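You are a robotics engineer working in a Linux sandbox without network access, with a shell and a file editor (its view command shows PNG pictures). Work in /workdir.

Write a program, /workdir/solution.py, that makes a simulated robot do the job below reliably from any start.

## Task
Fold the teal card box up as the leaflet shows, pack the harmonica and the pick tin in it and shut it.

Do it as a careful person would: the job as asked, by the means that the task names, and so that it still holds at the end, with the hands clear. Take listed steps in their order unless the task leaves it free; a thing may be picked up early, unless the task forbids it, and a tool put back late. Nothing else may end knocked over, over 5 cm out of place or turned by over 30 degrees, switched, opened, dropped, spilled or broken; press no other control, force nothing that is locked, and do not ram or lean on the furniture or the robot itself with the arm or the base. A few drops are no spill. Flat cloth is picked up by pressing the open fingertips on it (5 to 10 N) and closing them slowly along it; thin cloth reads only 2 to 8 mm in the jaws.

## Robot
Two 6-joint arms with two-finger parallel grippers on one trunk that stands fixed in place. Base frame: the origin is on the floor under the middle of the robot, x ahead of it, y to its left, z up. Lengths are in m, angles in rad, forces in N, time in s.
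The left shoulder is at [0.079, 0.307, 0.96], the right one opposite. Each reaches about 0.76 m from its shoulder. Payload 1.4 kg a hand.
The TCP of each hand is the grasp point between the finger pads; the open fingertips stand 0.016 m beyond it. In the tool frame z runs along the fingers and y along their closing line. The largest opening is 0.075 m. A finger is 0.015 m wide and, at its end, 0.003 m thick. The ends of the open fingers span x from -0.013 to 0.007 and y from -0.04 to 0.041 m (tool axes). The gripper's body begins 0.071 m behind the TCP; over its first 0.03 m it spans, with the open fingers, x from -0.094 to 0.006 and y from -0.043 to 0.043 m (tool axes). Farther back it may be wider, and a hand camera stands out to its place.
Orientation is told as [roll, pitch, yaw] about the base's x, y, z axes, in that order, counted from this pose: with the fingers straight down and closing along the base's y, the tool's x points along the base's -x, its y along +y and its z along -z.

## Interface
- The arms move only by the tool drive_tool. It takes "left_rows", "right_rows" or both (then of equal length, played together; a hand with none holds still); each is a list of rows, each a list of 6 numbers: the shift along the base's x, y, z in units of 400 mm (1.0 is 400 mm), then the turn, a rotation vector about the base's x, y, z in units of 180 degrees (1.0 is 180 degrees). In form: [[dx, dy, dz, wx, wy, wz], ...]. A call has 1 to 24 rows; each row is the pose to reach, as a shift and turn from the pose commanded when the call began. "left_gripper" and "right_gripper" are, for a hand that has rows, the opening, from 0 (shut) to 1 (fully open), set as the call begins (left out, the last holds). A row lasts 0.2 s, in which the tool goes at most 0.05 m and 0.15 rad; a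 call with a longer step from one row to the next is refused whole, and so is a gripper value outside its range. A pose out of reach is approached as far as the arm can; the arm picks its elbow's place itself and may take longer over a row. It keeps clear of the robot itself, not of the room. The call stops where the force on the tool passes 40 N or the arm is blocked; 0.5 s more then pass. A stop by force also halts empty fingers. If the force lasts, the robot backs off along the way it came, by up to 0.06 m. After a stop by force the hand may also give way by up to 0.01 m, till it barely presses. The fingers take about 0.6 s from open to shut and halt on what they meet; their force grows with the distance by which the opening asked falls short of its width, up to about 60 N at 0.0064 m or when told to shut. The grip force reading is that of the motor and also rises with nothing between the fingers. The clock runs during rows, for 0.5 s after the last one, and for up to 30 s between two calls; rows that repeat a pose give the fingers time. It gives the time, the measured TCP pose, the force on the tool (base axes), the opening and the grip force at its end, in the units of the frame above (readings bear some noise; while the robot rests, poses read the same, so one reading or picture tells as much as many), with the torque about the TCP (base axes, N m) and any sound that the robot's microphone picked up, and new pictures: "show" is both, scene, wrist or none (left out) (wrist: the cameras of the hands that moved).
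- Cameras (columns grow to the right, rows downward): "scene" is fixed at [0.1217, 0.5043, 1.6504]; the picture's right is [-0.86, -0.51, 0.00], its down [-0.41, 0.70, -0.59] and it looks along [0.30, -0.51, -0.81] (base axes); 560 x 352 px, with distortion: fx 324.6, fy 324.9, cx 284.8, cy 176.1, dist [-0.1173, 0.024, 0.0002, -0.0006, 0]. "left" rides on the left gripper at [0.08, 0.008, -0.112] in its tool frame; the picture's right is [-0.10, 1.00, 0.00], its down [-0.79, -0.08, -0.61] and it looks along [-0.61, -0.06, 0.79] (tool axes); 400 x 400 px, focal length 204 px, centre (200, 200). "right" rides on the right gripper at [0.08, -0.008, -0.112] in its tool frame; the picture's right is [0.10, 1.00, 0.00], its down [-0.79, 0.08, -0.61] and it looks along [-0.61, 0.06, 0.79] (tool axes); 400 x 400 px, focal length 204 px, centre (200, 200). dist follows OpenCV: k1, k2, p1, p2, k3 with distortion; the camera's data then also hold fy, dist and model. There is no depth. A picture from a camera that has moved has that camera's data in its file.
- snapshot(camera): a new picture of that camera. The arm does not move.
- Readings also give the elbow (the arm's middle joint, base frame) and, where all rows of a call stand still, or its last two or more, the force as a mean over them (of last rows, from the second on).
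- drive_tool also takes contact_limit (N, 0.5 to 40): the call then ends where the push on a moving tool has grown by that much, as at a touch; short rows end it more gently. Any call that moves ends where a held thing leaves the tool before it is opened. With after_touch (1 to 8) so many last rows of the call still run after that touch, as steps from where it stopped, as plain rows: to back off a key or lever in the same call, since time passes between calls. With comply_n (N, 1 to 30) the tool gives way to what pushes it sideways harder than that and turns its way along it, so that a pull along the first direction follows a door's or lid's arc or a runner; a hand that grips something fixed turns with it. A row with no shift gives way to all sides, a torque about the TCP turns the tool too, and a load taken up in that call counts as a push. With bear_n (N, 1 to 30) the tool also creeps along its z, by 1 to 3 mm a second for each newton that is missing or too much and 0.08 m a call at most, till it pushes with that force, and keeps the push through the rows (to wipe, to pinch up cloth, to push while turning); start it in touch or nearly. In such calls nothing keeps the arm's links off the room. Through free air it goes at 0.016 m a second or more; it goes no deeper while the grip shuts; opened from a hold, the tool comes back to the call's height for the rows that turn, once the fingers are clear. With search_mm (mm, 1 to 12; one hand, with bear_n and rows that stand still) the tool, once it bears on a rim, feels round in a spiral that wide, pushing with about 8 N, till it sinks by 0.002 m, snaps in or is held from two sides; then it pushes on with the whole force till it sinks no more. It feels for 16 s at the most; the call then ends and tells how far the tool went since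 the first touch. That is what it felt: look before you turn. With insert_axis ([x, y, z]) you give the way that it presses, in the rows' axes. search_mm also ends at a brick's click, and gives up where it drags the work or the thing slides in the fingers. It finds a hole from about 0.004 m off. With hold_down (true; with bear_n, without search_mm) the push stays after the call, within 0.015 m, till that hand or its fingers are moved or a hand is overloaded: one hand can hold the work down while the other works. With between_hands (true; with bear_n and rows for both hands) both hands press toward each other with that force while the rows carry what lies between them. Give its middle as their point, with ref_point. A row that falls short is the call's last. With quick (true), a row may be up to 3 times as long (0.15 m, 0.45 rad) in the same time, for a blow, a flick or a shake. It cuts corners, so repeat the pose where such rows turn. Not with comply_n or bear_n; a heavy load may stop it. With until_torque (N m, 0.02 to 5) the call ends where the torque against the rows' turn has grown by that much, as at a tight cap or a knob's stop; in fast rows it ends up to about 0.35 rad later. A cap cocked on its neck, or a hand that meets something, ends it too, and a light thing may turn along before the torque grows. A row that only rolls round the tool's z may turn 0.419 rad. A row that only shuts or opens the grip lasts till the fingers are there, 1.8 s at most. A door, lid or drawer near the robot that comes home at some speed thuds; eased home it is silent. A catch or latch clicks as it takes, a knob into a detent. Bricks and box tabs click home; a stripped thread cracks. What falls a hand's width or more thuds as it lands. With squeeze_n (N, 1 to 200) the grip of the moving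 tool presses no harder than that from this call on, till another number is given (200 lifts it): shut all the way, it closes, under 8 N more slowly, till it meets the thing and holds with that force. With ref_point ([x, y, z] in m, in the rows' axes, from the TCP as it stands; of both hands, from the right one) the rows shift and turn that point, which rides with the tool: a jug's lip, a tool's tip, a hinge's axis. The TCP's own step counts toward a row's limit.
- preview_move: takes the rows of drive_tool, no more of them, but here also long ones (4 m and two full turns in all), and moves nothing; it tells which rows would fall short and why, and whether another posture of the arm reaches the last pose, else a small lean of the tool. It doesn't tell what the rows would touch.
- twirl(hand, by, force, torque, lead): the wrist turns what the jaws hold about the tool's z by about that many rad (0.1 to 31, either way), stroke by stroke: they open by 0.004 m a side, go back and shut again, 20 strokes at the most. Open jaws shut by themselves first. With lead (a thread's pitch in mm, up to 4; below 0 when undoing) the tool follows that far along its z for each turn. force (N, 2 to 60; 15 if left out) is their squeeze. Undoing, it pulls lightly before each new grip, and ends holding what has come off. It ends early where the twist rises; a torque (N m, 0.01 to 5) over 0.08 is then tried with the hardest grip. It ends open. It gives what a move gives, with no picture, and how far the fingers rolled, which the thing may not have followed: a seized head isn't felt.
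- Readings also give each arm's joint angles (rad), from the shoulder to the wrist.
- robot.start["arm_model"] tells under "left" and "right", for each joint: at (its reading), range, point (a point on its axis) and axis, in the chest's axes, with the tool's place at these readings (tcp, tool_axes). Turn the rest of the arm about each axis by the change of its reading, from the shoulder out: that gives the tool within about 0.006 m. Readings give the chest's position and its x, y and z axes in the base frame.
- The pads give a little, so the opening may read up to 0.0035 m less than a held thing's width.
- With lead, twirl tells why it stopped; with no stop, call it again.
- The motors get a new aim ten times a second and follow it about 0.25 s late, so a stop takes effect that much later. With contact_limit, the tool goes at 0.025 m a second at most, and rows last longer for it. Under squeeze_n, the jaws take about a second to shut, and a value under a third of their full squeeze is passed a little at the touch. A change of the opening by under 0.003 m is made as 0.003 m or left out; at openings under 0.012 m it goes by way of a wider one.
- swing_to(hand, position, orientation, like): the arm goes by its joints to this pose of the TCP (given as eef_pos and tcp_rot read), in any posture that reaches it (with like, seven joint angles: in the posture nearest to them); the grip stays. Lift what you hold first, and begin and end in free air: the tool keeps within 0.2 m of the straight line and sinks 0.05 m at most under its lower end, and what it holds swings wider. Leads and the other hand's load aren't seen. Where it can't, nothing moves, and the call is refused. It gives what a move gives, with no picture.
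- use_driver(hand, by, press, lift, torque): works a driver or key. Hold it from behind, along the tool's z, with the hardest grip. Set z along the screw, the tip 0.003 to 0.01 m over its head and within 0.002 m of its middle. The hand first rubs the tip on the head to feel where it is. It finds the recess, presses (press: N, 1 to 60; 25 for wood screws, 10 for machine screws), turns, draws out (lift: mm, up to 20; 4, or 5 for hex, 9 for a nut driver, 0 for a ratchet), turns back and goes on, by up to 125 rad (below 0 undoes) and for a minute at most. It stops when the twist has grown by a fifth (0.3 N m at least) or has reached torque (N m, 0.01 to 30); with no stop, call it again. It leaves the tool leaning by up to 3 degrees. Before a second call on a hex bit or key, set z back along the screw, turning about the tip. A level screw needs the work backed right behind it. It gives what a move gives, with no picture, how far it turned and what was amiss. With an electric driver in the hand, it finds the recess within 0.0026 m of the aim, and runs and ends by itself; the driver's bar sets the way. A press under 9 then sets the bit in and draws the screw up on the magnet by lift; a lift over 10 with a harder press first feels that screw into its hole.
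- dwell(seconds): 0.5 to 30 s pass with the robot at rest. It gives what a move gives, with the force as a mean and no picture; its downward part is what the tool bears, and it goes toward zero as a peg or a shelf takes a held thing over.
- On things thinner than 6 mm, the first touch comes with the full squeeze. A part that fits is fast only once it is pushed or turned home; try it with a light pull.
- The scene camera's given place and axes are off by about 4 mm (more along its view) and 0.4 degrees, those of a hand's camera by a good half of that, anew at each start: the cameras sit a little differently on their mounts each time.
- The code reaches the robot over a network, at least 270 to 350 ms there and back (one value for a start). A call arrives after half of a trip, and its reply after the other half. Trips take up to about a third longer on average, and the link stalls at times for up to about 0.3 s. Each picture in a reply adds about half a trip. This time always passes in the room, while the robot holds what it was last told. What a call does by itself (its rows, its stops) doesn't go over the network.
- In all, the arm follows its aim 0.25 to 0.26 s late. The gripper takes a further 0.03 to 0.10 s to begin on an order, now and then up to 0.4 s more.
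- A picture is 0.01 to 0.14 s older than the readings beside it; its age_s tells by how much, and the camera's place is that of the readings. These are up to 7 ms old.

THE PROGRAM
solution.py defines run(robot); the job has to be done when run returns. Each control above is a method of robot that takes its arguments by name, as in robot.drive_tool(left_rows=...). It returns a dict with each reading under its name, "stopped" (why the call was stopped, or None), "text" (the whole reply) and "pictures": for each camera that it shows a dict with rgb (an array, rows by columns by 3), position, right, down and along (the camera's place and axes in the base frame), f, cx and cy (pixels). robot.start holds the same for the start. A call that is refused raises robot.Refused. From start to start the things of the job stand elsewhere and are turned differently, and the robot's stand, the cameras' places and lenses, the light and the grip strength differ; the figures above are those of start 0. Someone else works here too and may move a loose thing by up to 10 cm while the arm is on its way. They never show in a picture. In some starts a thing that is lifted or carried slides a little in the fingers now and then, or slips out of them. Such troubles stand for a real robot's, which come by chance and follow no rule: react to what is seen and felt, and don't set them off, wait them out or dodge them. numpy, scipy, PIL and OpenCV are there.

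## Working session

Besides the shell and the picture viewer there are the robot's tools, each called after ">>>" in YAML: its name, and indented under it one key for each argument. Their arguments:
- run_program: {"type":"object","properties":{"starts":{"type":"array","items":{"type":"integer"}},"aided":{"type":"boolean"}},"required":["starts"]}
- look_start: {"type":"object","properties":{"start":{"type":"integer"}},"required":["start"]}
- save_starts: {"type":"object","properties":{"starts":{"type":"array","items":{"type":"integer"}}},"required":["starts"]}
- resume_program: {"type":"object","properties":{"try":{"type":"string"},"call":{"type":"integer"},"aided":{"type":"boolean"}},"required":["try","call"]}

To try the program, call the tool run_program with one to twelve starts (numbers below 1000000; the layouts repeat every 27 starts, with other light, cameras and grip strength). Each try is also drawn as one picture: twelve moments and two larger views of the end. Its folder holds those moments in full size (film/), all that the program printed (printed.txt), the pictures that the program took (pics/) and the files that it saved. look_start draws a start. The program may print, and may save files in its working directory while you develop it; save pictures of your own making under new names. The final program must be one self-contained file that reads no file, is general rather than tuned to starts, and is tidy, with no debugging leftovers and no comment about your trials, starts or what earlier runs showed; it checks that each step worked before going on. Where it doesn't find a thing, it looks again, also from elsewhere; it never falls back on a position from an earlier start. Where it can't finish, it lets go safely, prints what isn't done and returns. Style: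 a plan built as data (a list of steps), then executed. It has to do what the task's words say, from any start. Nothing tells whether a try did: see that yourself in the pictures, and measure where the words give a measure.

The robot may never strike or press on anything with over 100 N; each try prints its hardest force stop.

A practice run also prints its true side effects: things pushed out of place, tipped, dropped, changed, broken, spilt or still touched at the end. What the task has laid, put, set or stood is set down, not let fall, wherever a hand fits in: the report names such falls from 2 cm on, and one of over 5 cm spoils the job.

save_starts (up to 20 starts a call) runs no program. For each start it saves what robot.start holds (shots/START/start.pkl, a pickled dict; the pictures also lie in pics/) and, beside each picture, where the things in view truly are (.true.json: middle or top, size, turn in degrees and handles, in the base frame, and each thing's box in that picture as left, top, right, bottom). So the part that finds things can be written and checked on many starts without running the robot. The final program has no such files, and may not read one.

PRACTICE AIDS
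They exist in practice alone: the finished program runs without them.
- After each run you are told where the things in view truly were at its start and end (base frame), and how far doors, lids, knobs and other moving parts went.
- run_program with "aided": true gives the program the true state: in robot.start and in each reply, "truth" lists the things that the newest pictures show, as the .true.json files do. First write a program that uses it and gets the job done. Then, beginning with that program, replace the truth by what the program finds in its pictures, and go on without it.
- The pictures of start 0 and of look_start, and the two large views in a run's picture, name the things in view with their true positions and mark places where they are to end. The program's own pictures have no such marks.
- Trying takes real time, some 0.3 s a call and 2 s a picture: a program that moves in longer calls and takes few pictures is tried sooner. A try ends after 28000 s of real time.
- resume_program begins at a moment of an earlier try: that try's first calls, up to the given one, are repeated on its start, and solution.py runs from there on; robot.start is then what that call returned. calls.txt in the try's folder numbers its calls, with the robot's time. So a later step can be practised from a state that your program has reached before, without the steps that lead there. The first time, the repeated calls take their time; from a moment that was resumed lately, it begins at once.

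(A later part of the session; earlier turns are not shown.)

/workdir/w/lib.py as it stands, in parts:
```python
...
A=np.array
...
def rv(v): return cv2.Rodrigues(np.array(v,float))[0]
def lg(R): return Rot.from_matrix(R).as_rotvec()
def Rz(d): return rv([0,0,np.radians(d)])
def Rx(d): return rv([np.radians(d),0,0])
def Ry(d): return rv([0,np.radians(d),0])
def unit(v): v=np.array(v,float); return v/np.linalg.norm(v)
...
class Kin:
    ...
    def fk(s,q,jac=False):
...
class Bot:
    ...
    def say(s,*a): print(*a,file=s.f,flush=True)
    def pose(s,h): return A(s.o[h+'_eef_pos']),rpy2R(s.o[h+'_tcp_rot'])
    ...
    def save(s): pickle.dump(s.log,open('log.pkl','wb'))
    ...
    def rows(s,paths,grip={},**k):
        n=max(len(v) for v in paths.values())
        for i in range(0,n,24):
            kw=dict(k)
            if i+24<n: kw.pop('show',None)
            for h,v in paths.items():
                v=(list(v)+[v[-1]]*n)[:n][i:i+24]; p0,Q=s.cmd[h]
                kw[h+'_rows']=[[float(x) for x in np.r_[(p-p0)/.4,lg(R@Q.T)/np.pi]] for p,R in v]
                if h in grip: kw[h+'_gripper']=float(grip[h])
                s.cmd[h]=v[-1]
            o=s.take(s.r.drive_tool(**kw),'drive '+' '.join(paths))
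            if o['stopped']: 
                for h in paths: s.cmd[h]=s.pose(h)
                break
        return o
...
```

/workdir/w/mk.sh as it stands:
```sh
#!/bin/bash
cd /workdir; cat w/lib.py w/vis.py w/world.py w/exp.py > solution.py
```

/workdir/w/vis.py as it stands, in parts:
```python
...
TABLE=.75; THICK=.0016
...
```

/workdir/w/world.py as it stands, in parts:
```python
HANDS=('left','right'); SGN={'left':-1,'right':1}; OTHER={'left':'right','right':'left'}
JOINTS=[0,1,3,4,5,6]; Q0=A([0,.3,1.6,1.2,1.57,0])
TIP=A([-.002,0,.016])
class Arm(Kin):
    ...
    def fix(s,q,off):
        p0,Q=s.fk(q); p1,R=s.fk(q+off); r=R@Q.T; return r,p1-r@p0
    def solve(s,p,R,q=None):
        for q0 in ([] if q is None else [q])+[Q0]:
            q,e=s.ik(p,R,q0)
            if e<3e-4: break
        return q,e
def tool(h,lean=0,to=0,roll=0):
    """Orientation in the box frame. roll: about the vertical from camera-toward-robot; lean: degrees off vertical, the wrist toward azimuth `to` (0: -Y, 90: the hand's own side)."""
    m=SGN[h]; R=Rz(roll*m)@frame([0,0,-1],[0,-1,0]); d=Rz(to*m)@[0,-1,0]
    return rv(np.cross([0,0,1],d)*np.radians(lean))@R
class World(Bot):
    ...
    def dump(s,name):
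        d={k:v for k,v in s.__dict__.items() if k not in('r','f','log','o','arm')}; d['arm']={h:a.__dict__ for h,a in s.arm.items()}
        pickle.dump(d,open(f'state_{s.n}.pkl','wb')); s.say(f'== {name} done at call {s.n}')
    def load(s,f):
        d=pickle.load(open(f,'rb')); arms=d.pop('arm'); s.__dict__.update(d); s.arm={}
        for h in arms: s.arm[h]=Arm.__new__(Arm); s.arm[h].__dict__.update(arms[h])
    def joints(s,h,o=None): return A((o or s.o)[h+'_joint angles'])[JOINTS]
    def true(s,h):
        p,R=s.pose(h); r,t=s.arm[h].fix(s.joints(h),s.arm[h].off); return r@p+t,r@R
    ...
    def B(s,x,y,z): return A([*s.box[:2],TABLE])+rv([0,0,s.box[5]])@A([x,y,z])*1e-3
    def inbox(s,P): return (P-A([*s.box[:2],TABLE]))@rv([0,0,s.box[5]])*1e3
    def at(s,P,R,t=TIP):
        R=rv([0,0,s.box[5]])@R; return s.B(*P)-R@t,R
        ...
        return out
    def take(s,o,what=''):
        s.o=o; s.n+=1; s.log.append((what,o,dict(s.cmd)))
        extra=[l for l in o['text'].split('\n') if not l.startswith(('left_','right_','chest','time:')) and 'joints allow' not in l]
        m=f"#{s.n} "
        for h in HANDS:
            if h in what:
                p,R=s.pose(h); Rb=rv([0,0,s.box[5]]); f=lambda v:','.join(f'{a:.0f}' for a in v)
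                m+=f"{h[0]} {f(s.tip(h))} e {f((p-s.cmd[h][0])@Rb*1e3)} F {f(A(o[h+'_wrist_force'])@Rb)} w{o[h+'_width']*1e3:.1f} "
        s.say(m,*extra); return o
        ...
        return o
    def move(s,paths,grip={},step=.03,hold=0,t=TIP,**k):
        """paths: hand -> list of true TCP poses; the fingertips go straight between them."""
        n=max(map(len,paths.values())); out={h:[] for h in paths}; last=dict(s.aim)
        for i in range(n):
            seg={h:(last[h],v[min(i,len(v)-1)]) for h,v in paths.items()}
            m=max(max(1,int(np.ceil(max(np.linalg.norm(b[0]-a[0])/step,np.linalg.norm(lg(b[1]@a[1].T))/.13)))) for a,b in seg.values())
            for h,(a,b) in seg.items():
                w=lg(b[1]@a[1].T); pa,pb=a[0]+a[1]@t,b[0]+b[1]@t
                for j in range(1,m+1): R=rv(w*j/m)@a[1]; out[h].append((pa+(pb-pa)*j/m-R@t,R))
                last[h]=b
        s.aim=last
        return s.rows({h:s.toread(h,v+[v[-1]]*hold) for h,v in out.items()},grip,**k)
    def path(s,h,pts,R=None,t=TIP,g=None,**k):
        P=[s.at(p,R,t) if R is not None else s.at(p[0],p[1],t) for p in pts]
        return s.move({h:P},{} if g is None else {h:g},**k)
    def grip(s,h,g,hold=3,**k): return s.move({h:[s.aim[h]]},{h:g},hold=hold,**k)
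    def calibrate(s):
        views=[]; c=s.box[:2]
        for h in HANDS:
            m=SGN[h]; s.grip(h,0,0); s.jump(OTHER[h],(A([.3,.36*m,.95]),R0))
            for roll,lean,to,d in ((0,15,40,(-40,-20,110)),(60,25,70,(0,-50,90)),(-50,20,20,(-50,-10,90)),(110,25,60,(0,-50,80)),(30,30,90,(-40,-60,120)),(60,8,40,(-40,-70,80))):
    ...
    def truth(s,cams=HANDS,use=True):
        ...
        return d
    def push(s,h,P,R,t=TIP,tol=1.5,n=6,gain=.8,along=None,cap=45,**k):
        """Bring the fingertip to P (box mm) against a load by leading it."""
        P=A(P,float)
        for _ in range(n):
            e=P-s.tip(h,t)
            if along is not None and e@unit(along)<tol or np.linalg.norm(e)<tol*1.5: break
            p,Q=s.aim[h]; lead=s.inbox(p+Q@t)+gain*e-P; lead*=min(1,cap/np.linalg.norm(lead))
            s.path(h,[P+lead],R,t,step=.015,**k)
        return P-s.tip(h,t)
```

```bash
cd /workdir; python3 - <<'EOF'
s=open('w/world.py').read()
s=s.replace("TIP=A([-.002,0,.016])","TIP=A([-.002,0,.016]); STIFF=A([80,75,75,10.5,10.3,10.3]); Z3=np.zeros(3)")
a=s.index("    def at(s,P,R,t=TIP):"); b=s.index("    def take(s,o")
s=s[:a]+'''    def at(s,P,R,t=TIP,F=Z3):
        Rb=rv([0,0,s.box[5]]); R=Rb@R; return s.B(*P)-R@t,R,Rb@A(F,float)
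    def tip(s,h,t=TIP): p,R=s.true(h); return s.inbox(p+R@t)
    def toread(s,h,poses):
        a=s.arm[h]; q=s.joints(h)+a.off; out=[]
        for p,R,*F in poses:
            q,e=a.solve(p,R,q); lead=-a.off
            if F and np.any(F[0]): lead=lead+a.fk(q,True)[2].T@np.r_[F[0],np.cross(R@TIP,F[0])]/STIFF
            if e>3e-4 or ((q+lead<a.rng[:,0]).any() or (q+lead>a.rng[:,1]).any()): s.say('  !! reach',h,np.round(s.inbox(p)),f'{e*1e3:.1f}',np.round(q+lead,2))
            r,t=a.fix(q,lead); out.append((r@p+t,r@R))
        return out
'''+s[b:]
a=s.index("    def move(s,paths"); b=s.index("    def grip(s,h")
s=s[:a]+'''    def move(s,paths,grip={},step=.03,hold=0,t=TIP,**k):
        """paths: hand -> list of true TCP poses; the fingertips go straight between them."""
        n=max(map(len,paths.values())); out={h:[] for h in paths}; last=dict(s.aim); full=lambda v:(*v,Z3)[:3]
        for i in range(n):
            seg={h:(full(last[h]),full(v[min(i,len(v)-1)])) for h,v in paths.items()}
            m=max(max(1,int(np.ceil(max((np.linalg.norm(b[0]-a[0])+np.linalg.norm(b[2]-a[2])*.004)/step,(np.linalg.norm(lg(b[1]@a[1].T))+np.linalg.norm(b[2]-a[2])*.02)/.13)))) for a,b in seg.values())
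            for h,(a,b) in seg.items():
                w=lg(b[1]@a[1].T); pa,pb=a[0]+a[1]@t,b[0]+b[1]@t
                for j in range(1,m+1): R=rv(w*j/m)@a[1]; out[h].append((pa+(pb-pa)*j/m-R@t,R,a[2]+(b[2]-a[2])*j/m))
                last[h]=b
        s.aim=last
        return s.rows({h:s.toread(h,v+[v[-1]]*hold) for h,v in out.items()},grip,**k)
    def path(s,h,pts,R,t=TIP,g=None,**k):
        """pts: (x,y,z[,fx,fy,fz][,R])"""
        P=[]
        for p in pts:
            if np.ndim(p[-1])==2: R=p[-1]; p=p[:-1]
            P.append(s.at(p[:3],R,t,p[3:] if len(p)>3 else Z3))
        return s.move({h:P},{} if g is None else {h:g},t=t,**k)
'''+s[b:]
a=s.index("    def push(s,h")
s=s[:a]+'''    def push(s,h,P,t=TIP,tol=1.5,n=4,gain=.8,along=None,cap=10,**k):
        """Bring the fingertip to P (box mm) against a load by pushing harder."""
        for _ in range(n):
            e=A(P,float)-s.tip(h,t)
            if along is not None: e=unit(along)*max(0,e@unit(along))
            if np.linalg.norm(e)<tol: break
            p,R,F=(*s.aim[h],Z3)[:3]; J=s.arm[h].fk(s.joints(h),True)[2][:3]; e=rv([0,0,s.box[5]])@e*1e-3; C=J@(J/STIFF).T
            F=F+gain*(np.linalg.solve(C,e) if along is None else e*(e@e)/(e@C@e))
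            s.move({h:[(p,R,F*min(1,cap/np.linalg.norm(F)))]},**k)
        return P-s.tip(h,t)
'''
open('w/world.py','w').write(s)
EOF
cat > w/exp.py <<'EOF'
def cs(a): return np.cos(np.radians(a)),np.sin(np.radians(a))
def hold(w,o,X,Y,F=15,lean=25,to=80):
    Rh=tool(o,lean,to,0); up(w,o); w.path(o,[(X,Y,80),(X,Y,15),(X,Y,0),(X,Y,0,0,0,-F)],Rh,g=0)
def up(w,h,z=80):
    p,R=w.aim[h][:2]; d=z*1e-3+TABLE-(p+R@TIP)[2]
    if d>0: w.move({h:[(p,R),(p+[0,0,d],R)]})
def lift_side(w,h,N=10,lean=8):
    m=SGN[h]; hold(w,OTHER[h],-m*15,0)
    R=tool(h,lean,90,0); t=A([-.002,-m*.019,.016]); up(w,h)
    w.path(h,[(m*148,0,70),(m*146,0,0),(m*146,0,0,0,0,-5)],R,t,g=.5,step=.025)
    w.path(h,[(m*134,0,0,-m*N,0,-5)],R,t,step=.012)
    w.path(h,[(m*(86.5+47.5*c),0,47.5*s,-m*(N*c+s),0,c-N*s) for c,s in map(cs,(12,24,35))],R,t,step=.05)
    w.truth([h])
    w.path(h,[(m*126,0,30),(m*160,0,45)],R,t,g=.5)
    w.truth([h])
def raise_side(w,h):
    m=SGN[h]; R=tool(h,55,90,0); t=A([-.002,-m*.015,.016])
    def arc(a,r=39,F=0): c,s=cs(a); return m*(86.5+r*c),0,r*s,-m*F*s,0,F*c
    w.path(h,[(m*160,0,30),(m*148,0,2),(m*146,0,2,0,0,-3),(m*124,0,2,-m*2,0,-2)],R,t,g=.4,step=.015); w.truth([h])
    w.path(h,[arc(a,39,1+a/60) for a in range(20,131,22)],R,t,step=.02); w.truth([h])
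    w.push(h,arc(130)[:3],t,along=(-m,0,-1)); w.grip(h,.4,hold=12); w.truth([h])
    w.path(h,[arc(100),arc(70),(m*130,0,45)],R,t); w.truth([h])
def ear(w,h,e):
    m=SGN[h]; r=42 if e<0 else 38; R=tool(h,35,25,0) if e<0 else tool(h,20,95,0)
    def arc(a,z=14,F=0): c,s=cs(a); return m*(88-r*s),e*(53.3+r*c),z,-m*F*c,-e*F*s,0
    up(w,h); w.path(h,[(m*125,e*90,80),(m*120,e*90,14)],R,g=0)
    w.path(h,[arc(a,14,1) for a in range(0,126,25)],R,step=.02); w.truth([h])
    w.push(h,arc(125)[:3],along=(m*.57,-e*.82,0)); w.grip(h,0,hold=12); w.truth([h])
    w.path(h,[arc(100),arc(70),arc(50),arc(50,80)],R); w.truth([h])
def run(robot):
    w=World(robot); w.load('/workdir/runs/013_start3/state_43.pkl')
    for h in HANDS: lift_side(w,h); raise_side(w,h); w.dump(h)
    if min(w.box[5+IDX['rs']],w.box[5+IDX['ls']])>1:
      for h in HANDS[::-1]:
        if h=='left': hold(w,OTHER[h],-SGN[h]*25,0)
        for e in (-1,1): ear(w,h,e)
        w.dump(h)
    w.save()
EOF
w/mk.sh
```

```text
(no output)
```

>>> resume_program:
  try: "013_start3"
  call: 43
  aided: true

```text
start 3: the program ran to its end; ended at 109 s after 36 calls; force stops 1, the hardest at 40 N; side effects: gift box is still touched; picture: runs/017_start3/film.png
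truly, at the start (base frame, m): teal card box middle [0.485, -0.059, 0.751], turned -90.0 degrees; harmonica middle [0.492, 0.273, 0.76], turned 141.0 degrees; teal card box inside top [0.487, -0.059, 0.753], turned -90.0 degrees; pick tin middle [0.522, -0.254, 0.759], turned -83.0 degrees; teal card box right front ear middle [0.402, -0.168, 0.751], turned to -0.0 degrees (shut 90.0, open 0.0); red plug middle [0.612, -0.483, 0.757], turned 90.0 degrees; red plug middle [0.612, -0.441, 0.757], turned 90.0 degrees; green plug middle [0.612, -0.524, 0.757], turned 90.0 degrees; green plug middle [0.612, -0.566, 0.757], turned 90.0 degrees
truly, at the end (base frame, m): teal card box middle [0.414, -0.015, 0.751], turned -89.0 degrees; harmonica middle [0.492, 0.273, 0.76], turned 141.0 degrees; teal card box inside top [0.416, -0.015, 0.753], turned -89.0 degrees; pick tin middle [0.522, -0.254, 0.759], turned -83.0 degrees; teal card box front wall middle [0.334, -0.017, 0.752], turned to 0.1 degrees (shut 90.0, open 0.0); teal card box back wall middle [0.495, -0.014, 0.752], turned to 0.1 degrees (shut 90.0, open 0.0); teal card box left side middle [0.413, 0.095, 0.751], turned to 0.0 degrees (shut 90.0, open 0.0); teal card box wall top middle [0.307, -0.017, 0.752], turned to 0.0 degrees (shut 90.0, open 0.0); teal card box right side middle [0.416, -0.126, 0.752], turned to 0.3 degrees (shut 90.0, open 0.0); teal card box left back ear middle [0.492, 0.096, 0.752], turned to 0.4 degrees (shut 90.0, open 0.0); teal card box left front ear middle [0.33, 0.093, 0.752], turned to 0.2 degrees (shut 90.0, open 0.0); teal card box right back ear middle [0.496, -0.124, 0.752], turned to 0.4 degrees (shut 90.0, open 0.0); teal card box inner wall middle [0.281, -0.017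, 0.752], turned to 0.0 degrees (shut 90.0, open 0.0); teal card box right front ear middle [0.334, -0.127, 0.752], turned to -0.0 degrees (shut 90.0, open 0.0); teal card box lid middle [0.57, -0.013, 0.752], turned to -0.2 degrees (shut 90.0, open 0.0); teal card box right lid wing middle [0.574, -0.112, 0.752], turned to 0.0 degrees (shut 90.0, open 0.0)
truly, parts that move: teal card box right front ear turns from 90 (shut) to 0 (open) degrees: -0 at the start, -0 to -0 on the way, -0 at the end; teal card box left side turns from 90 (shut) to 0 (open) degrees: 0.2 at the start, -0 to 11.2 on the way, 0 at the end; teal card box left front ear turns from 90 (shut) to 0 (open) degrees: 0.1 at the start, 0.1 to 0.2 on the way, 0.2 at the end; teal card box right side turns from 90 (shut) to 0 (open) degrees: 0.3 at the start, 0.3 to 0.3 on the way, 0.3 at the end; teal card box front wall turns from 90 (shut) to 0 (open) degrees: 0 at the start, 0 to 0.1 on the way, 0.1 at the end; teal card box wall top turns from 90 (shut) to 0 (open) degrees: 0 at the start, 0 to 0 on the way, 0 at the end; teal card box inner wall turns from 90 (shut) to 0 (open) degrees: 0 at the start, 0 to 0 on the way, 0 at the end; teal card box left back ear turns from 90 (shut) to 0 (open) degrees: 0.4 at the start, 0.4 to 0.4 on the way, 0.4 at the end
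```

```bash
cd /workdir; w/L
```

```text
/workdir/runs/017_start3
#44 r 63,-35,78 e -3,-4,-2 F -1,-1,-2 w0.0 
#45 r 18,0,-1 e -33,32,49 F 0,-1,17 w0.0 
#46 l -92,-34,77 e 2,-5,-3 F -0,-3,-3 w0.0 
#47 l -129,-1,-1 e 4,4,9 F -0,-1,6 w37.9 
#48 l -111,0,0 e -45,-3,-5 F -11,-7,4 w38.7 
#49 l -110,1,10 e -45,-2,-20 F -6,4,-3 w38.7 
   T ls=11 ([0.415, -0.013, 0.751], -89.0, 0)
#51 l -141,1,45 e 0,1,-3 F 2,2,-1 w38.0 
   T  ([0.415, -0.013, 0.751], -90.0, 0)
#53 l -129,3,11 e -16,6,2 F 1,-4,2 w30.0  stops so far: 1, the hardest at 40 N stopped in row 14 (left hand): the force on the tool passed its limit at 40 N (the readings are from after the stop); the
   T  ([0.415, -0.012, 0.751], -90.0, 0)
#55 l -50,-4,42 e 1,-0,5 F -0,-1,1 w30.0  stops so far: 1, the hardest at 40 N
   T  ([0.415, -0.015, 0.752], -89.0, 0)
#57 l -53,-3,42 e 0,-0,5 F -0,0,1 w30.0  stops so far: 1, the hardest at 40 N
   T  ([0.415, -0.015, 0.752], -89.0, 0)
#59 l -123,-3,54 e -1,-3,-4 F 1,-3,-2 w30.0  stops so far: 1, the hardest at 40 N
   T  ([0.415, -0.015, 0.752], -89.0, 0)
== left done at call 60
#61 l -124,-1,78 e -2,-1,-2 F 0,0,-2 w30.0  stops so far: 1, the hardest at 40 N
#62 l -18,-3,-2 e 38,29,52 F -2,1,16 w0.0  stops so far: 1, the hardest at 40 N
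#63 r -18,33,126 e -28,32,45 F 0,-1,-1 w0.0  stops so far: 1, the hardest at 40 N
#64 r 97,28,44 e -32,32,53 F 0,-3,1 w38.0  stops so far: 1, the hardest at 40 N
#65 r 32,35,54 e -31,31,49 F 2,-2,1 w38.0  stops so far: 1, the hardest at 40 N
#66 r 28,34,73 e -33,30,44 F 1,-0,-2 w38.0  stops so far: 1, the hardest at 40 N
   T  ([0.415, -0.015, 0.751], -89.0, 0)
#68 r 105,33,94 e -33,31,45 F -2,7,-2 w38.0  stops so far: 1, the hardest at 40 N
   T  ([0.415, -0.015, 0.751], -89.0, 0)
#70 r 78,29,57 e -33,30,45 F 0,1,-1 w30.0  stops so far: 1, the hardest at 40 N
   T  ([0.415, -0.015, 0.751], -89.0, 0)
#72 r 16,30,91 e -32,32,52 F 1,-0,2 w30.0  stops so far: 1, the hardest at 40 N
   T  ([0.415, -0.015, 0.751], -89.0, 0)
#74 r 14,29,89 e -33,32,53 F 1,0,0 w30.0  stops so far: 1, the hardest at 40 N
#75 r 13,27,87 e -34,32,53 F 1,0,1 w30.0  stops so far: 1, the hardest at 40 N
#76 r 13,27,87 e -33,32,53 F -0,0,1 w30.0  stops so far: 1, the hardest at 40 N
   T  ([0.414, -0.015, 0.751], -89.0, 0)
#78 r 86,32,104 e -33,30,44 F -1,-3,-0 w30.0  stops so far: 1, the hardest at 40 N
   T  ([0.414, -0.015, 0.751], -89.0, 0)
== right done at call 79
```

```bash
cd /workdir; python3 - <<'EOF'
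s=open('w/lib.py').read()
s=s.replace("""                for h in paths: s.cmd[h]=s.pose(h)
""","""                for h in s.cmd: s.cmd[h]=s.pose(h)
                s.aim={h:s.true(h) for h in s.cmd}
""")
open('w/lib.py','w').write(s)
s=open('w/world.py').read()
s=s.replace("and 'joints allow' not in l]\n        m=f\"#{s.n} \"","and 'joints allow' not in l and not l.startswith('stops so far')]\n        m=f\"#{s.n} \"")
open('w/world.py','w').write(s)
s=open('w/exp.py').read()
a=s.index('def lift_side'); b=s.index('def ear')
s=s[:a]+'''def lift_side(w,h,N=9,lean=8):
    m=SGN[h]; hold(w,OTHER[h],-m*15,0)
    O=lambda out,rock:Ry(m*out)@Rx(rock)@tool(h)
    R=O(lean,-6); t=A([-.008,-m*.019,.016]); up(w,h)
    def arc(a,r,N,F,R): c,s=cs(a); return m*(86.5+r*c),0,r*s,-m*(N*c+F*s),0,F*c-N*s,R
    w.path(h,[(m*148,0,70),(m*146,0,0),(m*146,0,0,0,0,-5)],R,t,g=.5,step=.025)
    w.path(h,[(m*134,0,0,-m*N,0,-5)],R,t,step=.012)
    w.path(h,[(m*134,0,3,-m*N,0,2,O(lean,0)),arc(12,47.5,N,4,O(lean,25))],R,t); w.truth([h])
    w.path(h,[arc(22,47.5,N/2,2,O(20,25))],R,t); w.truth([h])
    w.path(h,[arc(35,47,2,2,O(35,25))],R,t); w.truth([h])
    R=O(40,20)
    w.path(h,[arc(a,r,0,2,R) for a,r in ((50,46),(70,43),(90,41),(110,40),(128,40))],R,t); w.truth([h])
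    w.push(h,arc(128,40,0,0,R)[:3],t,along=(-m,0,-1)); w.grip(h,.5,hold=12); w.truth([h])
    w.path(h,[arc(100,40,0,0,R),arc(70,42,0,0,R),(m*130,0,45)],R,t); w.truth([h])
'''+s[b:]
s=s.replace("lift_side(w,h); raise_side(w,h);","lift_side(w,h);")
open('w/exp.py','w').write(s)
EOF
w/mk.sh
```

```text
(no output)
```

>>> resume_program:
  try: "013_start3"
  call: 43
  aided: true

```text
start 3: the program ran to its end; ended at 101 s after 34 calls; force stops 0; side effects: gift box is still touched; picture: runs/018_start3/film.png
truly, at the start (base frame, m): teal card box middle [0.485, -0.059, 0.751], turned -90.0 degrees; harmonica middle [0.492, 0.273, 0.76], turned 141.0 degrees; teal card box inside top [0.487, -0.059, 0.753], turned -90.0 degrees; pick tin middle [0.522, -0.254, 0.759], turned -83.0 degrees; teal card box right front ear middle [0.402, -0.168, 0.751], turned to -0.0 degrees (shut 90.0, open 0.0); red plug middle [0.612, -0.483, 0.757], turned 90.0 degrees; red plug middle [0.612, -0.441, 0.757], turned 90.0 degrees; green plug middle [0.612, -0.524, 0.757], turned 90.0 degrees; green plug middle [0.612, -0.566, 0.757], turned 90.0 degrees
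truly, at the end (base frame, m): teal card box middle [0.415, -0.012, 0.751], turned -90.0 degrees; harmonica middle [0.492, 0.273, 0.76], turned 141.0 degrees; teal card box inside top [0.416, -0.012, 0.753], turned -90.0 degrees; pick tin middle [0.522, -0.254, 0.759], turned -83.0 degrees; teal card box right side middle [0.416, -0.123, 0.752], turned to 0.2 degrees (shut 90.0, open 0.0); teal card box front wall middle [0.334, -0.013, 0.752], turned to 0.0 degrees (shut 90.0, open 0.0); teal card box back wall middle [0.495, -0.012, 0.751], turned to 0.1 degrees (shut 90.0, open 0.0); teal card box left side middle [0.414, 0.098, 0.752], turned to 0.1 degrees (shut 90.0, open 0.0); teal card box right front ear middle [0.333, -0.123, 0.752], turned to -0.0 degrees (shut 90.0, open 0.0); teal card box wall top middle [0.308, -0.013, 0.752], turned to 0.0 degrees (shut 90.0, open 0.0); teal card box left back ear middle [0.494, 0.098, 0.752], turned to 0.4 degrees (shut 90.0, open 0.0); teal card box right back ear middle [0.495, -0.122, 0.752], turned to 0.4 degrees (shut 90.0, open 0.0); teal card box left front ear middle [0.331, 0.097, 0.752], turned to 0.1 degrees (shut 90.0, open 0.0); teal card box inner wall middle [0.281, -0.014, 0.752], turned to 0.0 degrees (shut 90.0, open 0.0); teal card box lid middle [0.57, -0.011, 0.752], turned to -0.0 degrees (shut 90.0, open 0.0); teal card box left lid wing middle [0.572, 0.088, 0.752], turned to 0.0 degrees (shut 90.0, open 0.0)
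truly, parts that move: teal card box right front ear turns from 90 (shut) to 0 (open) degrees: -0 at the start, -0 to -0 on the way, -0 at the end; teal card box left side turns from 90 (shut) to 0 (open) degrees: 0.2 at the start, 0 to 0.2 on the way, 0.1 at the end; teal card box left front ear turns from 90 (shut) to 0 (open) degrees: 0.1 at the start, 0.1 to 0.1 on the way, 0.1 at the end; teal card box right side turns from 90 (shut) to 0 (open) degrees: 0.3 at the start, 0.1 to 0.3 on the way, 0.2 at the end; teal card box front wall turns from 90 (shut) to 0 (open) degrees: 0 at the start, 0 to 0 on the way, 0 at the end; teal card box wall top turns from 90 (shut) to 0 (open) degrees: 0 at the start, 0 to 0 on the way, 0 at the end; teal card box inner wall turns from 90 (shut) to 0 (open) degrees: 0 at the start, 0 to 0 on the way, 0 at the end; teal card box left back ear turns from 90 (shut) to 0 (open) degrees: 0.4 at the start, 0.4 to 0.4 on the way, 0.4 at the end
```

```bash
cd /workdir; w/L
```

```text
/workdir/runs/018_start3
#44 r 63,-35,79 e -3,-4,-1 F -1,-0,-2 w0.0 
#45 r 18,-1,-1 e -33,31,49 F 1,-3,16 w0.0 
#46 l -92,-34,77 e 2,-5,-3 F 0,-1,-3 w0.0 
#47 l -129,-5,-1 e 3,3,9 F 1,-0,5 w37.9 
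#48 l -111,-1,1 e -39,-1,-1 F -11,-6,2 w38.7 
#49 l -50,13,41 e -1,2,-4 F 1,4,-2 w38.0 
   T  ([0.415, -0.013, 0.751], -90.0, 0)
#51 l -87,-4,33 e -1,-2,-3 F 1,2,-1 w38.0 
   T  ([0.415, -0.013, 0.751], -90.0, 0)
#53 l -97,-5,43 e -1,-1,-2 F 0,1,-0 w38.0 
   T  ([0.415, -0.013, 0.751], -90.0, 0)
#55 l -45,-12,41 e -2,-2,1 F -1,-1,0 w38.0 
   T  ([0.415, -0.013, 0.751], -90.0, 0)
#57 l -45,-12,41 e -2,-2,1 F -0,-2,0 w38.0 
   T  ([0.415, -0.013, 0.751], -90.0, 0)
#59 l -115,-4,54 e -1,2,-2 F 2,4,-3 w38.0 
   T  ([0.415, -0.013, 0.751], -90.0, 0)
== left done at call 60
#61 l -117,-6,77 e -2,-0,-3 F 1,-0,-3 w38.0 
#62 l -19,-2,-2 e 36,31,53 F 3,6,13 w0.0 
#63 r 17,-1,78 e 2,-1,-2 F -2,2,-0 w0.0 
#64 r 130,-6,-0 e -1,2,9 F -0,2,6 w37.9 
#65 r 109,-6,1 e 36,-5,1 F 11,-6,4 w38.7 
#66 r 59,12,38 e 5,1,-3 F -2,1,-1 w38.0 
   T  ([0.415, -0.012, 0.751], -90.0, 0)
#68 r 86,-4,32 e -0,-2,-2 F -2,1,-1 w38.0 
   T  ([0.415, -0.012, 0.751], -90.0, 0)
#70 r 96,-6,43 e -0,-1,-0 F -1,1,2 w38.0 
   T  ([0.415, -0.012, 0.751], -90.0, 0)
#72 r 44,-12,42 e 1,-2,1 F 2,-3,2 w38.0 
   T  ([0.415, -0.012, 0.751], -90.0, 0)
#74 r 44,-12,42 e 1,-2,2 F 1,0,0 w38.0 
   T  ([0.415, -0.012, 0.751], -90.0, 0)
#76 r 113,-7,56 e -1,-1,0 F -2,6,-3 w38.0 
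   T  ([0.415, -0.012, 0.751], -90.0, 0)
== right done at call 77
```

```bash
cd /workdir; python3 - <<'EOF'
s=open('w/exp.py').read()
a=s.index('def lift_side'); b=s.index('def ear')
s=s[:a]+'''def lift_side(w,h,N=7,lean=8):
    m=SGN[h]; hold(w,OTHER[h],-m*15,0); yaw=8 if h=='left' else 3
    O=lambda out,rock,yaw=0:Rz(m*yaw)@Ry(m*out)@Rx(rock)@tool(h)
    R=O(lean,-2 if h=='left' else 0,yaw); t=A([-.008,-m*.019,.016]); up(w,h)
    def arc(a,r,N,F,R): c,s=cs(a); return m*(86.5+r*c),0,r*s,-m*(N*c+F*s),0,F*c-N*s,R
    def show(): w.say('     tip',np.round(w.tip(h,t),1),'rot',np.round(np.degrees(lg(rv([0,0,-w.box[5]])@w.true(h)[1]@tool(h).T)),1))
    w.path(h,[(m*148,0,70),(m*146,0,0),(m*146,0,0,0,0,-5)],R,t,g=.5,step=.025)
    w.path(h,[(m*134,0,0,-m*N,0,-5)],R,t,step=.012); show()
    w.path(h,[arc(8,47.5,N,2.5,R)],R,t,step=.012); show()
    w.path(h,[arc(12,47.5,N,2.5,O(lean,12,yaw))],R,t,step=.012); show()
    w.path(h,[arc(15,47.5,N,2.5,O(lean,25,yaw))],R,t,step=.012); show()
    w.path(h,[arc(17,47.5,N,2.5,O(lean+7,25,-4))],R,t,step=.012); show(); w.truth([h])
    w.path(h,[arc(22,47.5,N/2,2,O(22,25))],R,t); show()
    w.path(h,[arc(35,47,2,2,O(35,25))],R,t); show(); w.truth([h])
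    if w.box[5+IDX[h[0]+'s']]<.3: return
    R=O(40,20)
    w.path(h,[arc(a,r,0,2,R) for a,r in ((50,46),(70,43),(90,41),(110,40),(128,40))],R,t); w.truth([h])
    w.push(h,arc(128,40,0,0,R)[:3],t,along=(-m,0,-1)); w.grip(h,.5,hold=12); w.truth([h])
    w.path(h,[arc(100,40,0,0,R),arc(70,42,0,0,R),(m*130,0,45)],R,t); w.truth([h])
'''+s[b:]
open('w/exp.py','w').write(s)
EOF
w/mk.sh
```

```text
(no output)
```

>>> resume_program:
  try: "013_start3"
  call: 43
  aided: true

```text
start 3: the program ran to its end; ended at 89 s after 26 calls; force stops 0; side effects: gift box is still touched; picture: runs/019_start3/film.png
truly, at the start (base frame, m): teal card box middle [0.485, -0.059, 0.751], turned -90.0 degrees; harmonica middle [0.492, 0.273, 0.76], turned 141.0 degrees; teal card box inside top [0.487, -0.059, 0.753], turned -90.0 degrees; pick tin middle [0.522, -0.254, 0.759], turned -83.0 degrees; teal card box right front ear middle [0.402, -0.168, 0.751], turned to -0.0 degrees (shut 90.0, open 0.0); red plug middle [0.612, -0.483, 0.757], turned 90.0 degrees; red plug middle [0.612, -0.441, 0.757], turned 90.0 degrees; green plug middle [0.612, -0.524, 0.757], turned 90.0 degrees; green plug middle [0.612, -0.566, 0.757], turned 90.0 degrees
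truly, at the end (base frame, m): teal card box middle [0.415, -0.013, 0.751], turned -89.0 degrees; harmonica middle [0.492, 0.273, 0.76], turned 141.0 degrees; teal card box inside top [0.416, -0.013, 0.753], turned -89.0 degrees; pick tin middle [0.522, -0.254, 0.759], turned -83.0 degrees; teal card box right side middle [0.416, -0.123, 0.751], turned to 0.0 degrees (shut 90.0, open 0.0); teal card box back wall middle [0.495, -0.012, 0.751], turned to 0.1 degrees (shut 90.0, open 0.0); teal card box front wall middle [0.335, -0.013, 0.752], turned to 0.0 degrees (shut 90.0, open 0.0); teal card box right front ear middle [0.333, -0.123, 0.752], turned to -0.0 degrees (shut 90.0, open 0.0); teal card box left side middle [0.414, 0.098, 0.752], turned to 0.1 degrees (shut 90.0, open 0.0); teal card box right back ear middle [0.495, -0.122, 0.752], turned to 0.4 degrees (shut 90.0, open 0.0); teal card box wall top middle [0.308, -0.014, 0.752], turned to 0.0 degrees (shut 90.0, open 0.0); teal card box left back ear middle [0.494, 0.098, 0.752], turned to 0.4 degrees (shut 90.0, open 0.0); teal card box left front ear middle [0.331, 0.097, 0.752], turned to 0.1 degrees (shut 90.0, open 0.0); teal card box inner wall middle [0.281, -0.014, 0.752], turned to 0.0 degrees (shut 90.0, open 0.0); teal card box lid middle [0.57, -0.011, 0.752], turned to -0.0 degrees (shut 90.0, open 0.0); teal card box left lid wing middle [0.572, 0.088, 0.752], turned to 0.0 degrees (shut 90.0, open 0.0)
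truly, parts that move: teal card box right front ear turns from 90 (shut) to 0 (open) degrees: -0 at the start, -0 to -0 on the way, -0 at the end; teal card box left side turns from 90 (shut) to 0 (open) degrees: 0.2 at the start, 0 to 7.4 on the way, 0.1 at the end; teal card box left front ear turns from 90 (shut) to 0 (open) degrees: 0.1 at the start, 0.1 to 0.1 on the way, 0.1 at the end; teal card box right side turns from 90 (shut) to 0 (open) degrees: 0.3 at the start, 0 to 6.9 on the way, 0 at the end; teal card box front wall turns from 90 (shut) to 0 (open) degrees: 0 at the start, 0 to 0 on the way, 0 at the end; teal card box wall top turns from 90 (shut) to 0 (open) degrees: 0 at the start, 0 to 0 on the way, 0 at the end; teal card box inner wall turns from 90 (shut) to 0 (open) degrees: 0 at the start, 0 to 0 on the way, 0 at the end; teal card box left back ear turns from 90 (shut) to 0 (open) degrees: 0.4 at the start, 0.4 to 0.4 on the way, 0.4 at the end
```

```bash
cd /workdir; w/L
```

```text
/workdir/runs/019_start3
#44 r 63,-35,79 e -3,-4,-1 F -1,-0,-2 w0.0 
#45 r 18,-1,-1 e -33,31,49 F 1,-3,16 w0.0 
#46 l -92,-34,77 e 2,-5,-3 F 0,-1,-3 w0.0 
#47 l -130,-9,-1 e 3,3,9 F 0,-1,5 w37.9 
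#48 l -113,-8,0 e -30,-3,2 F -8,-5,2 w38.5 
     tip [-130.7    0.5   -3. ] rot [-3.2 -9.1 -7.9]
#49 l -112,-7,7 e -37,-6,-17 F -8,-4,-1 w38.6 
     tip [-129.8    1.     3.7] rot [-3.  -8.8 -7.9]
#50 l -79,2,24 e -8,-0,-5 F 3,5,-2 w38.0 
     tip [-96.1  10.8  21. ] rot [ 14.3 -15.2  -8.5]
#51 l -68,2,32 e -1,0,-3 F 3,8,-3 w38.0 
     tip [-85.6  11.6  29.2] rot [ 27.  -19.2  -8. ]
#52 l -69,2,36 e -1,-1,-3 F 3,3,-2 w38.0 
     tip [-87.6   7.7  30.4] rot [ 26.4 -23.2   4.9]
   T  ([0.415, -0.013, 0.751], -90.0, 0)
#54 l -90,-3,33 e 1,-1,-3 F 3,2,-5 w38.0 
     tip [-107.6    3.5   26.7] rot [ 25.4 -26.4   3.5]
#55 l -95,-5,43 e 1,-0,-2 F 1,-1,0 w38.0 
     tip [-111.     1.2   33.1] rot [ 24.2 -37.2   6.2]
   T  ([0.415, -0.013, 0.751], -90.0, 0)
== left done at call 56
#57 l -109,-7,77 e -1,-2,-3 F 1,0,-3 w38.0 
#58 l -20,-1,-3 e 36,31,52 F 2,4,16 w0.0 
#59 r 17,-1,77 e 2,-2,-3 F -0,-0,-2 w0.0 
#60 r 132,-9,-1 e -0,2,8 F -1,0,6 w37.9 
#61 r 110,-9,1 e 26,-4,2 F 4,6,2 w38.5 
     tip [128.6  -2.2  -2.3] rot [-0.9  9.3  3. ]
#62 r 110,-9,7 e 34,-9,-16 F 6,1,-2 w38.6 
     tip [128.3  -1.9   3.8] rot [-0.8  9.4  2.8]
#63 r 76,5,25 e 4,2,-2 F -2,6,-2 w38.0 
     tip [93.7 12.4 21.7] rot [14.7 15.5  3.5]
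#64 r 68,3,29 e -1,-0,-2 F -2,3,-2 w38.0 
     tip [86.5 10.8 26.7] rot [26.7 18.   3.1]
#65 r 72,1,33 e 0,-1,-3 F 1,-2,-0 w38.0 
     tip [90.1  6.5 27.6] rot [26.  22.6 -4.7]
   T  ([0.415, -0.013, 0.751], -89.0, 0)
#67 r 92,-3,33 e 0,-1,-0 F -1,1,-4 w38.0 
     tip [109.9   2.9  27.4] rot [25.1 25.9 -3.5]
#68 r 97,-7,44 e 1,-1,0 F -1,2,0 w38.0 
     tip [113.5  -0.5  34.7] rot [24.4 36.9 -6.1]
   T  ([0.415, -0.013, 0.751], -89.0, 0)
== right done at call 69
```

```bash
cd /workdir; python3 - <<'EOF'
s=open('w/exp.py').read()
a=s.index('def lift_side'); b=s.index('def ear')
s=s[:a]+'''def lift_side(w,h,N=12,lean=8):
    m=SGN[h]; hold(w,OTHER[h],-m*15,0,17)
    O=lambda out:Ry(m*out)@tool(h)
    R=O(lean); t=A([-.002,-m*.019,.016]); up(w,h)
    def arc(a,r,N,F,R): c,s=cs(a); return m*(86.5+r*c),0,r*s,-m*(N*c+F*s),0,F*c-N*s,R
    def show(): w.say('     tip',np.round(w.tip(h,t),1),'rot',np.round(np.degrees(lg(rv([0,0,-w.box[5]])@w.true(h)[1]@tool(h).T)),1))
    w.path(h,[(m*148,0,70),(m*146,0,0),(m*146,0,0,0,0,-7)],R,t,g=.5,step=.025)
    w.path(h,[(m*132,0,0,-m*N,0,-7)],R,t,step=.012); show()
    w.path(h,[arc(a,45,N,3,R) for a in (5,15,28)],R,t,step=.025,hold=5); show(); w.truth([h])
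    w.path(h,[arc(25,47,0,0,R),(m*150,0,35)],R,t); w.truth([h])
    R=O(25)
    w.path(h,[(m*148,0,0),(m*146,0,0,0,0,-3),(m*130,0,0,-m*4,0,-2)],R,t,step=.015); show()
    w.path(h,[arc(15,44,4,2.5,R),arc(30,44,2,2.5,O(35)),arc(50,43,0,2.5,O(40))],R,t,step=.02); show(); w.truth([h])
    if w.box[5+IDX[h[0]+'s']]<.5: return
    R=O(40)
    w.path(h,[arc(a,r,0,2.5,R) for a,r in ((70,41),(90,39),(110,38),(128,38))],R,t); w.truth([h])
    w.push(h,arc(128,38,0,0,R)[:3],t,along=(-m,0,-1)); w.grip(h,.5,hold=12); w.truth([h])
    w.path(h,[arc(100,40,0,0,R),arc(70,42,0,0,R),(m*130,0,45)],R,t); w.truth([h])
'''+s[b:]
open('w/exp.py','w').write(s)
EOF
w/mk.sh
```

```text
(no output)
```

>>> resume_program:
  try: "013_start3"
  call: 43
  aided: true

```text
start 3: the program ran to its end; ended at 92 s after 24 calls; force stops 0; side effects: gift box is still touched; picture: runs/020_start3/film.png
truly, at the start (base frame, m): teal card box middle [0.485, -0.059, 0.751], turned -90.0 degrees; harmonica middle [0.492, 0.273, 0.76], turned 141.0 degrees; teal card box inside top [0.487, -0.059, 0.753], turned -90.0 degrees; pick tin middle [0.522, -0.254, 0.759], turned -83.0 degrees; teal card box right front ear middle [0.402, -0.168, 0.751], turned to -0.0 degrees (shut 90.0, open 0.0); red plug middle [0.612, -0.483, 0.757], turned 90.0 degrees; red plug middle [0.612, -0.441, 0.757], turned 90.0 degrees; green plug middle [0.612, -0.524, 0.757], turned 90.0 degrees; green plug middle [0.612, -0.566, 0.757], turned 90.0 degrees
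truly, at the end (base frame, m): teal card box middle [0.415, -0.01, 0.751], turned -90.0 degrees; harmonica middle [0.492, 0.273, 0.76], turned 141.0 degrees; teal card box inside top [0.417, -0.01, 0.753], turned -90.0 degrees; pick tin middle [0.522, -0.254, 0.759], turned -83.0 degrees; teal card box right side middle [0.415, -0.12, 0.752], turned to 0.6 degrees (shut 90.0, open 0.0); teal card box front wall middle [0.335, -0.01, 0.752], turned to 0.1 degrees (shut 90.0, open 0.0); teal card box left side middle [0.414, 0.1, 0.752], turned to 0.6 degrees (shut 90.0, open 0.0); teal card box back wall middle [0.495, -0.009, 0.752], turned to 0.2 degrees (shut 90.0, open 0.0); teal card box right front ear middle [0.333, -0.12, 0.752], turned to -0.0 degrees (shut 90.0, open 0.0); teal card box right back ear middle [0.495, -0.119, 0.752], turned to 0.4 degrees (shut 90.0, open 0.0); teal card box wall top middle [0.308, -0.01, 0.752], turned to 0.0 degrees (shut 90.0, open 0.0); teal card box left back ear middle [0.494, 0.101, 0.752], turned to 0.4 degrees (shut 90.0, open 0.0); teal card box left front ear middle [0.332, 0.1, 0.752], turned to 0.1 degrees (shut 90.0, open 0.0); teal card box inner wall middle [0.281, -0.01, 0.752], turned to 0.0 degrees (shut 90.0, open 0.0); teal card box lid middle [0.57, -0.009, 0.752], turned to -0.0 degrees (shut 90.0, open 0.0); teal card box right lid wing middle [0.573, -0.108, 0.752], turned to 0.0 degrees (shut 90.0, open 0.0)
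truly, parts that move: teal card box right front ear turns from 90 (shut) to 0 (open) degrees: -0 at the start, -0 to -0 on the way, -0 at the end; teal card box left side turns from 90 (shut) to 0 (open) degrees: 0.2 at the start, 0 to 13.5 on the way, 0.6 at the end; teal card box left front ear turns from 90 (shut) to 0 (open) degrees: 0.1 at the start, 0.1 to 0.1 on the way, 0.1 at the end; teal card box right side turns from 90 (shut) to 0 (open) degrees: 0.3 at the start, 0 to 13.7 on the way, 0.6 at the end; teal card box front wall turns from 90 (shut) to 0 (open) degrees: 0 at the start, 0 to 0.1 on the way, 0.1 at the end; teal card box wall top turns from 90 (shut) to 0 (open) degrees: 0 at the start, 0 to 0 on the way, 0 at the end; teal card box inner wall turns from 90 (shut) to 0 (open) degrees: 0 at the start, 0 to 0 on the way, 0 at the end; teal card box left back ear turns from 90 (shut) to 0 (open) degrees: 0.4 at the start, 0.4 to 0.4 on the way, 0.4 at the end
```

```bash
cd /workdir; w/L
```

```text
/workdir/runs/020_start3
#44 r 63,-35,78 e -3,-4,-2 F -1,-1,-2 w0.0 
#45 r 18,-1,-2 e -38,36,54 F 1,-1,19 w0.0 
#46 l -92,-34,77 e 2,-5,-3 F -0,-3,-3 w0.0 
#47 l -129,-2,-2 e 6,5,13 F -2,-5,8 w37.9 
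#48 l -110,-0,0 e -54,-3,-3 F -14,-6,3 w38.9 
     tip [-128.8   -0.3   -3. ] rot [-0.6 -9.4 -0.2]
#49 l -107,1,12 e -61,-5,-24 F -9,2,-2 w38.9 
     tip [-126.1    0.9    9. ] rot [-0.  -7.7 -0.8]
   T ls=14 ([0.415, -0.014, 0.751], -90.0, 0)
#51 l -130,0,36 e 1,0,-2 F 1,2,-1 w38.0 
   T  ([0.415, -0.014, 0.751], -90.0, 0)
#53 l -114,-2,6 e -15,-1,-3 F -5,-5,1 w38.3 
     tip [-131.2   -2.4   -2.3] rot [ -0.7 -25.1  -0.1]
#54 l -91,0,52 e -1,-1,-4 F 2,6,-3 w38.0 
     tip [-104.9    0.2   38.8] rot [ -0.1 -42.2  -0.3]
   T  ([0.415, -0.014, 0.751], -90.0, 0)
== left done at call 55
#56 l -98,-1,76 e 1,-1,-4 F 1,-2,-1 w38.0 
#57 l -21,-3,-3 e 40,35,58 F 0,3,19 w0.0 
#58 r 14,-2,76 e -0,-2,-4 F 0,1,-2 w0.0 
#59 r 129,-2,-1 e -5,5,13 F 1,-4,6 w37.9 
#60 r 109,-2,1 e 51,-4,-1 F 11,-4,5 w38.9 
     tip [127.8  -2.   -2.4] rot [-0.2  9.6  0.3]
#61 r 104,-2,12 e 55,-7,-22 F 11,-1,-3 w38.9 
     tip [122.5  -1.9   9.4] rot [-0.3  8.8  0.5]
   T rs=14 ([0.415, -0.01, 0.751], -90.0, 0)
#63 r 132,4,37 e 0,4,-1 F 0,1,-0 w38.0 
   T  ([0.415, -0.01, 0.751], -90.0, 0)
#65 r 113,-2,7 e 14,-1,-2 F 6,-2,0 w38.3 
     tip [130.4  -2.2  -1.2] rot [-0.6 25.3  0. ]
#66 r 90,-1,52 e -0,-2,-3 F -0,-2,1 w38.0 
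     tip [104.   -0.6  39. ] rot [-0.2 42.3  0.5]
   T  ([0.415, -0.01, 0.751], -90.0, 0)
== right done at call 67
```

```bash
cd /workdir; python3 - <<'EOF'
s=open('w/exp.py').read()
s=s.replace("""    w.path(h,[arc(a,45,N,3,R) for a in (5,15,28)],R,t,step=.025,hold=5); show(); w.truth([h])
""","""    w.path(h,[arc(a,45,N,F,R) for a,F in ((5,3),(15,4.5),(28,5.5))],R,t,step=.025); show()
    for F in (7,8.5,10):
        if w.tip(h,t)[2]>19: break
        w.path(h,[arc(28,45,N,F,R)],R,t); show()
    w.truth([h])
""").replace("N=12,lean=8","N=13,lean=8")
open('w/exp.py','w').write(s)
EOF
w/mk.sh
```

```text
(no output)
```

>>> resume_program:
  try: "013_start3"
  call: 43
  aided: true

```text
start 3: the program ran to its end; ended at 164 s after 73 calls; force stops 1, the hardest at 41 N; side effects: none; picture: runs/021_start3/film.png
truly, at the start (base frame, m): teal card box middle [0.485, -0.059, 0.751], turned -90.0 degrees; harmonica middle [0.492, 0.273, 0.76], turned 141.0 degrees; teal card box inside top [0.487, -0.059, 0.753], turned -90.0 degrees; pick tin middle [0.522, -0.254, 0.759], turned -83.0 degrees; teal card box right front ear middle [0.402, -0.168, 0.751], turned to -0.0 degrees (shut 90.0, open 0.0); red plug middle [0.612, -0.483, 0.757], turned 90.0 degrees; red plug middle [0.612, -0.441, 0.757], turned 90.0 degrees; green plug middle [0.612, -0.524, 0.757], turned 90.0 degrees; green plug middle [0.612, -0.566, 0.757], turned 90.0 degrees
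truly, at the end (base frame, m): teal card box middle [0.415, 0.001, 0.751], turned -89.0 degrees; harmonica middle [0.492, 0.273, 0.76], turned 141.0 degrees; teal card box inside top [0.417, 0.001, 0.753], turned -89.0 degrees; pick tin middle [0.522, -0.254, 0.759], turned -83.0 degrees; teal card box right side middle [0.417, -0.092, 0.774], turned to 73.2 degrees (shut 90.0, open 0.0); teal card box left back ear middle [0.493, 0.096, 0.774], turned to 0.4 degrees (shut 90.0, open 0.0); teal card box right back ear middle [0.497, -0.09, 0.774], turned to 0.3 degrees (shut 90.0, open 0.0); teal card box right front ear middle [0.335, -0.094, 0.774], turned to 0.1 degrees (shut 90.0, open 0.0); teal card box left side middle [0.414, 0.095, 0.774], turned to 71.5 degrees (shut 90.0, open 0.0); teal card box left lid wing middle [0.571, 0.103, 0.752], turned to 0.5 degrees (shut 90.0, open 0.0); teal card box front wall middle [0.335, 0.0, 0.752], turned to 0.4 degrees (shut 90.0, open 0.0); teal card box back wall middle [0.496, 0.003, 0.752], turned to 0.0 degrees (shut 90.0, open 0.0); teal card box wall top middle [0.308, -0.001, 0.752], turned to -0.0 degrees (shut 90.0, open 0.0); teal card box left front ear middle [0.331, 0.093, 0.774], turned to 0.1 degrees (shut 90.0, open 0.0); teal card box right lid wing middle [0.575, -0.095, 0.752], turned to 0.0 degrees (shut 90.0, open 0.0); teal card box lid middle [0.571, 0.004, 0.752], turned to -0.0 degrees (shut 90.0, open 0.0)
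truly, parts that move: teal card box right front ear turns from 90 (shut) to 0 (open) degrees: -0 at the start, -0 to 0.1 on the way, 0.1 at the end; teal card box left side turns from 90 (shut) to 0 (open) degrees: 0.2 at the start, 0.2 to 125.6 on the way, 71.5 at the end; teal card box left front ear turns from 90 (shut) to 0 (open) degrees: 0.1 at the start, 0.1 to 0.1 on the way, 0.1 at the end; teal card box right side turns from 90 (shut) to 0 (open) degrees: 0.3 at the start, 0.2 to 127.3 on the way, 73.2 at the end; teal card box front wall turns from 90 (shut) to 0 (open) degrees: 0 at the start, 0 to 0.4 on the way, 0.4 at the end; teal card box wall top turns from 90 (shut) to 0 (open) degrees: 0 at the start, 0 to 0 on the way, -0 at the end; teal card box inner wall turns from 90 (shut) to 0 (open) degrees: 0 at the start, 0 to 0 on the way, 0 at the end; teal card box left back ear turns from 90 (shut) to 0 (open) degrees: 0.4 at the start, 0.4 to 0.4 on the way, 0.4 at the end
```

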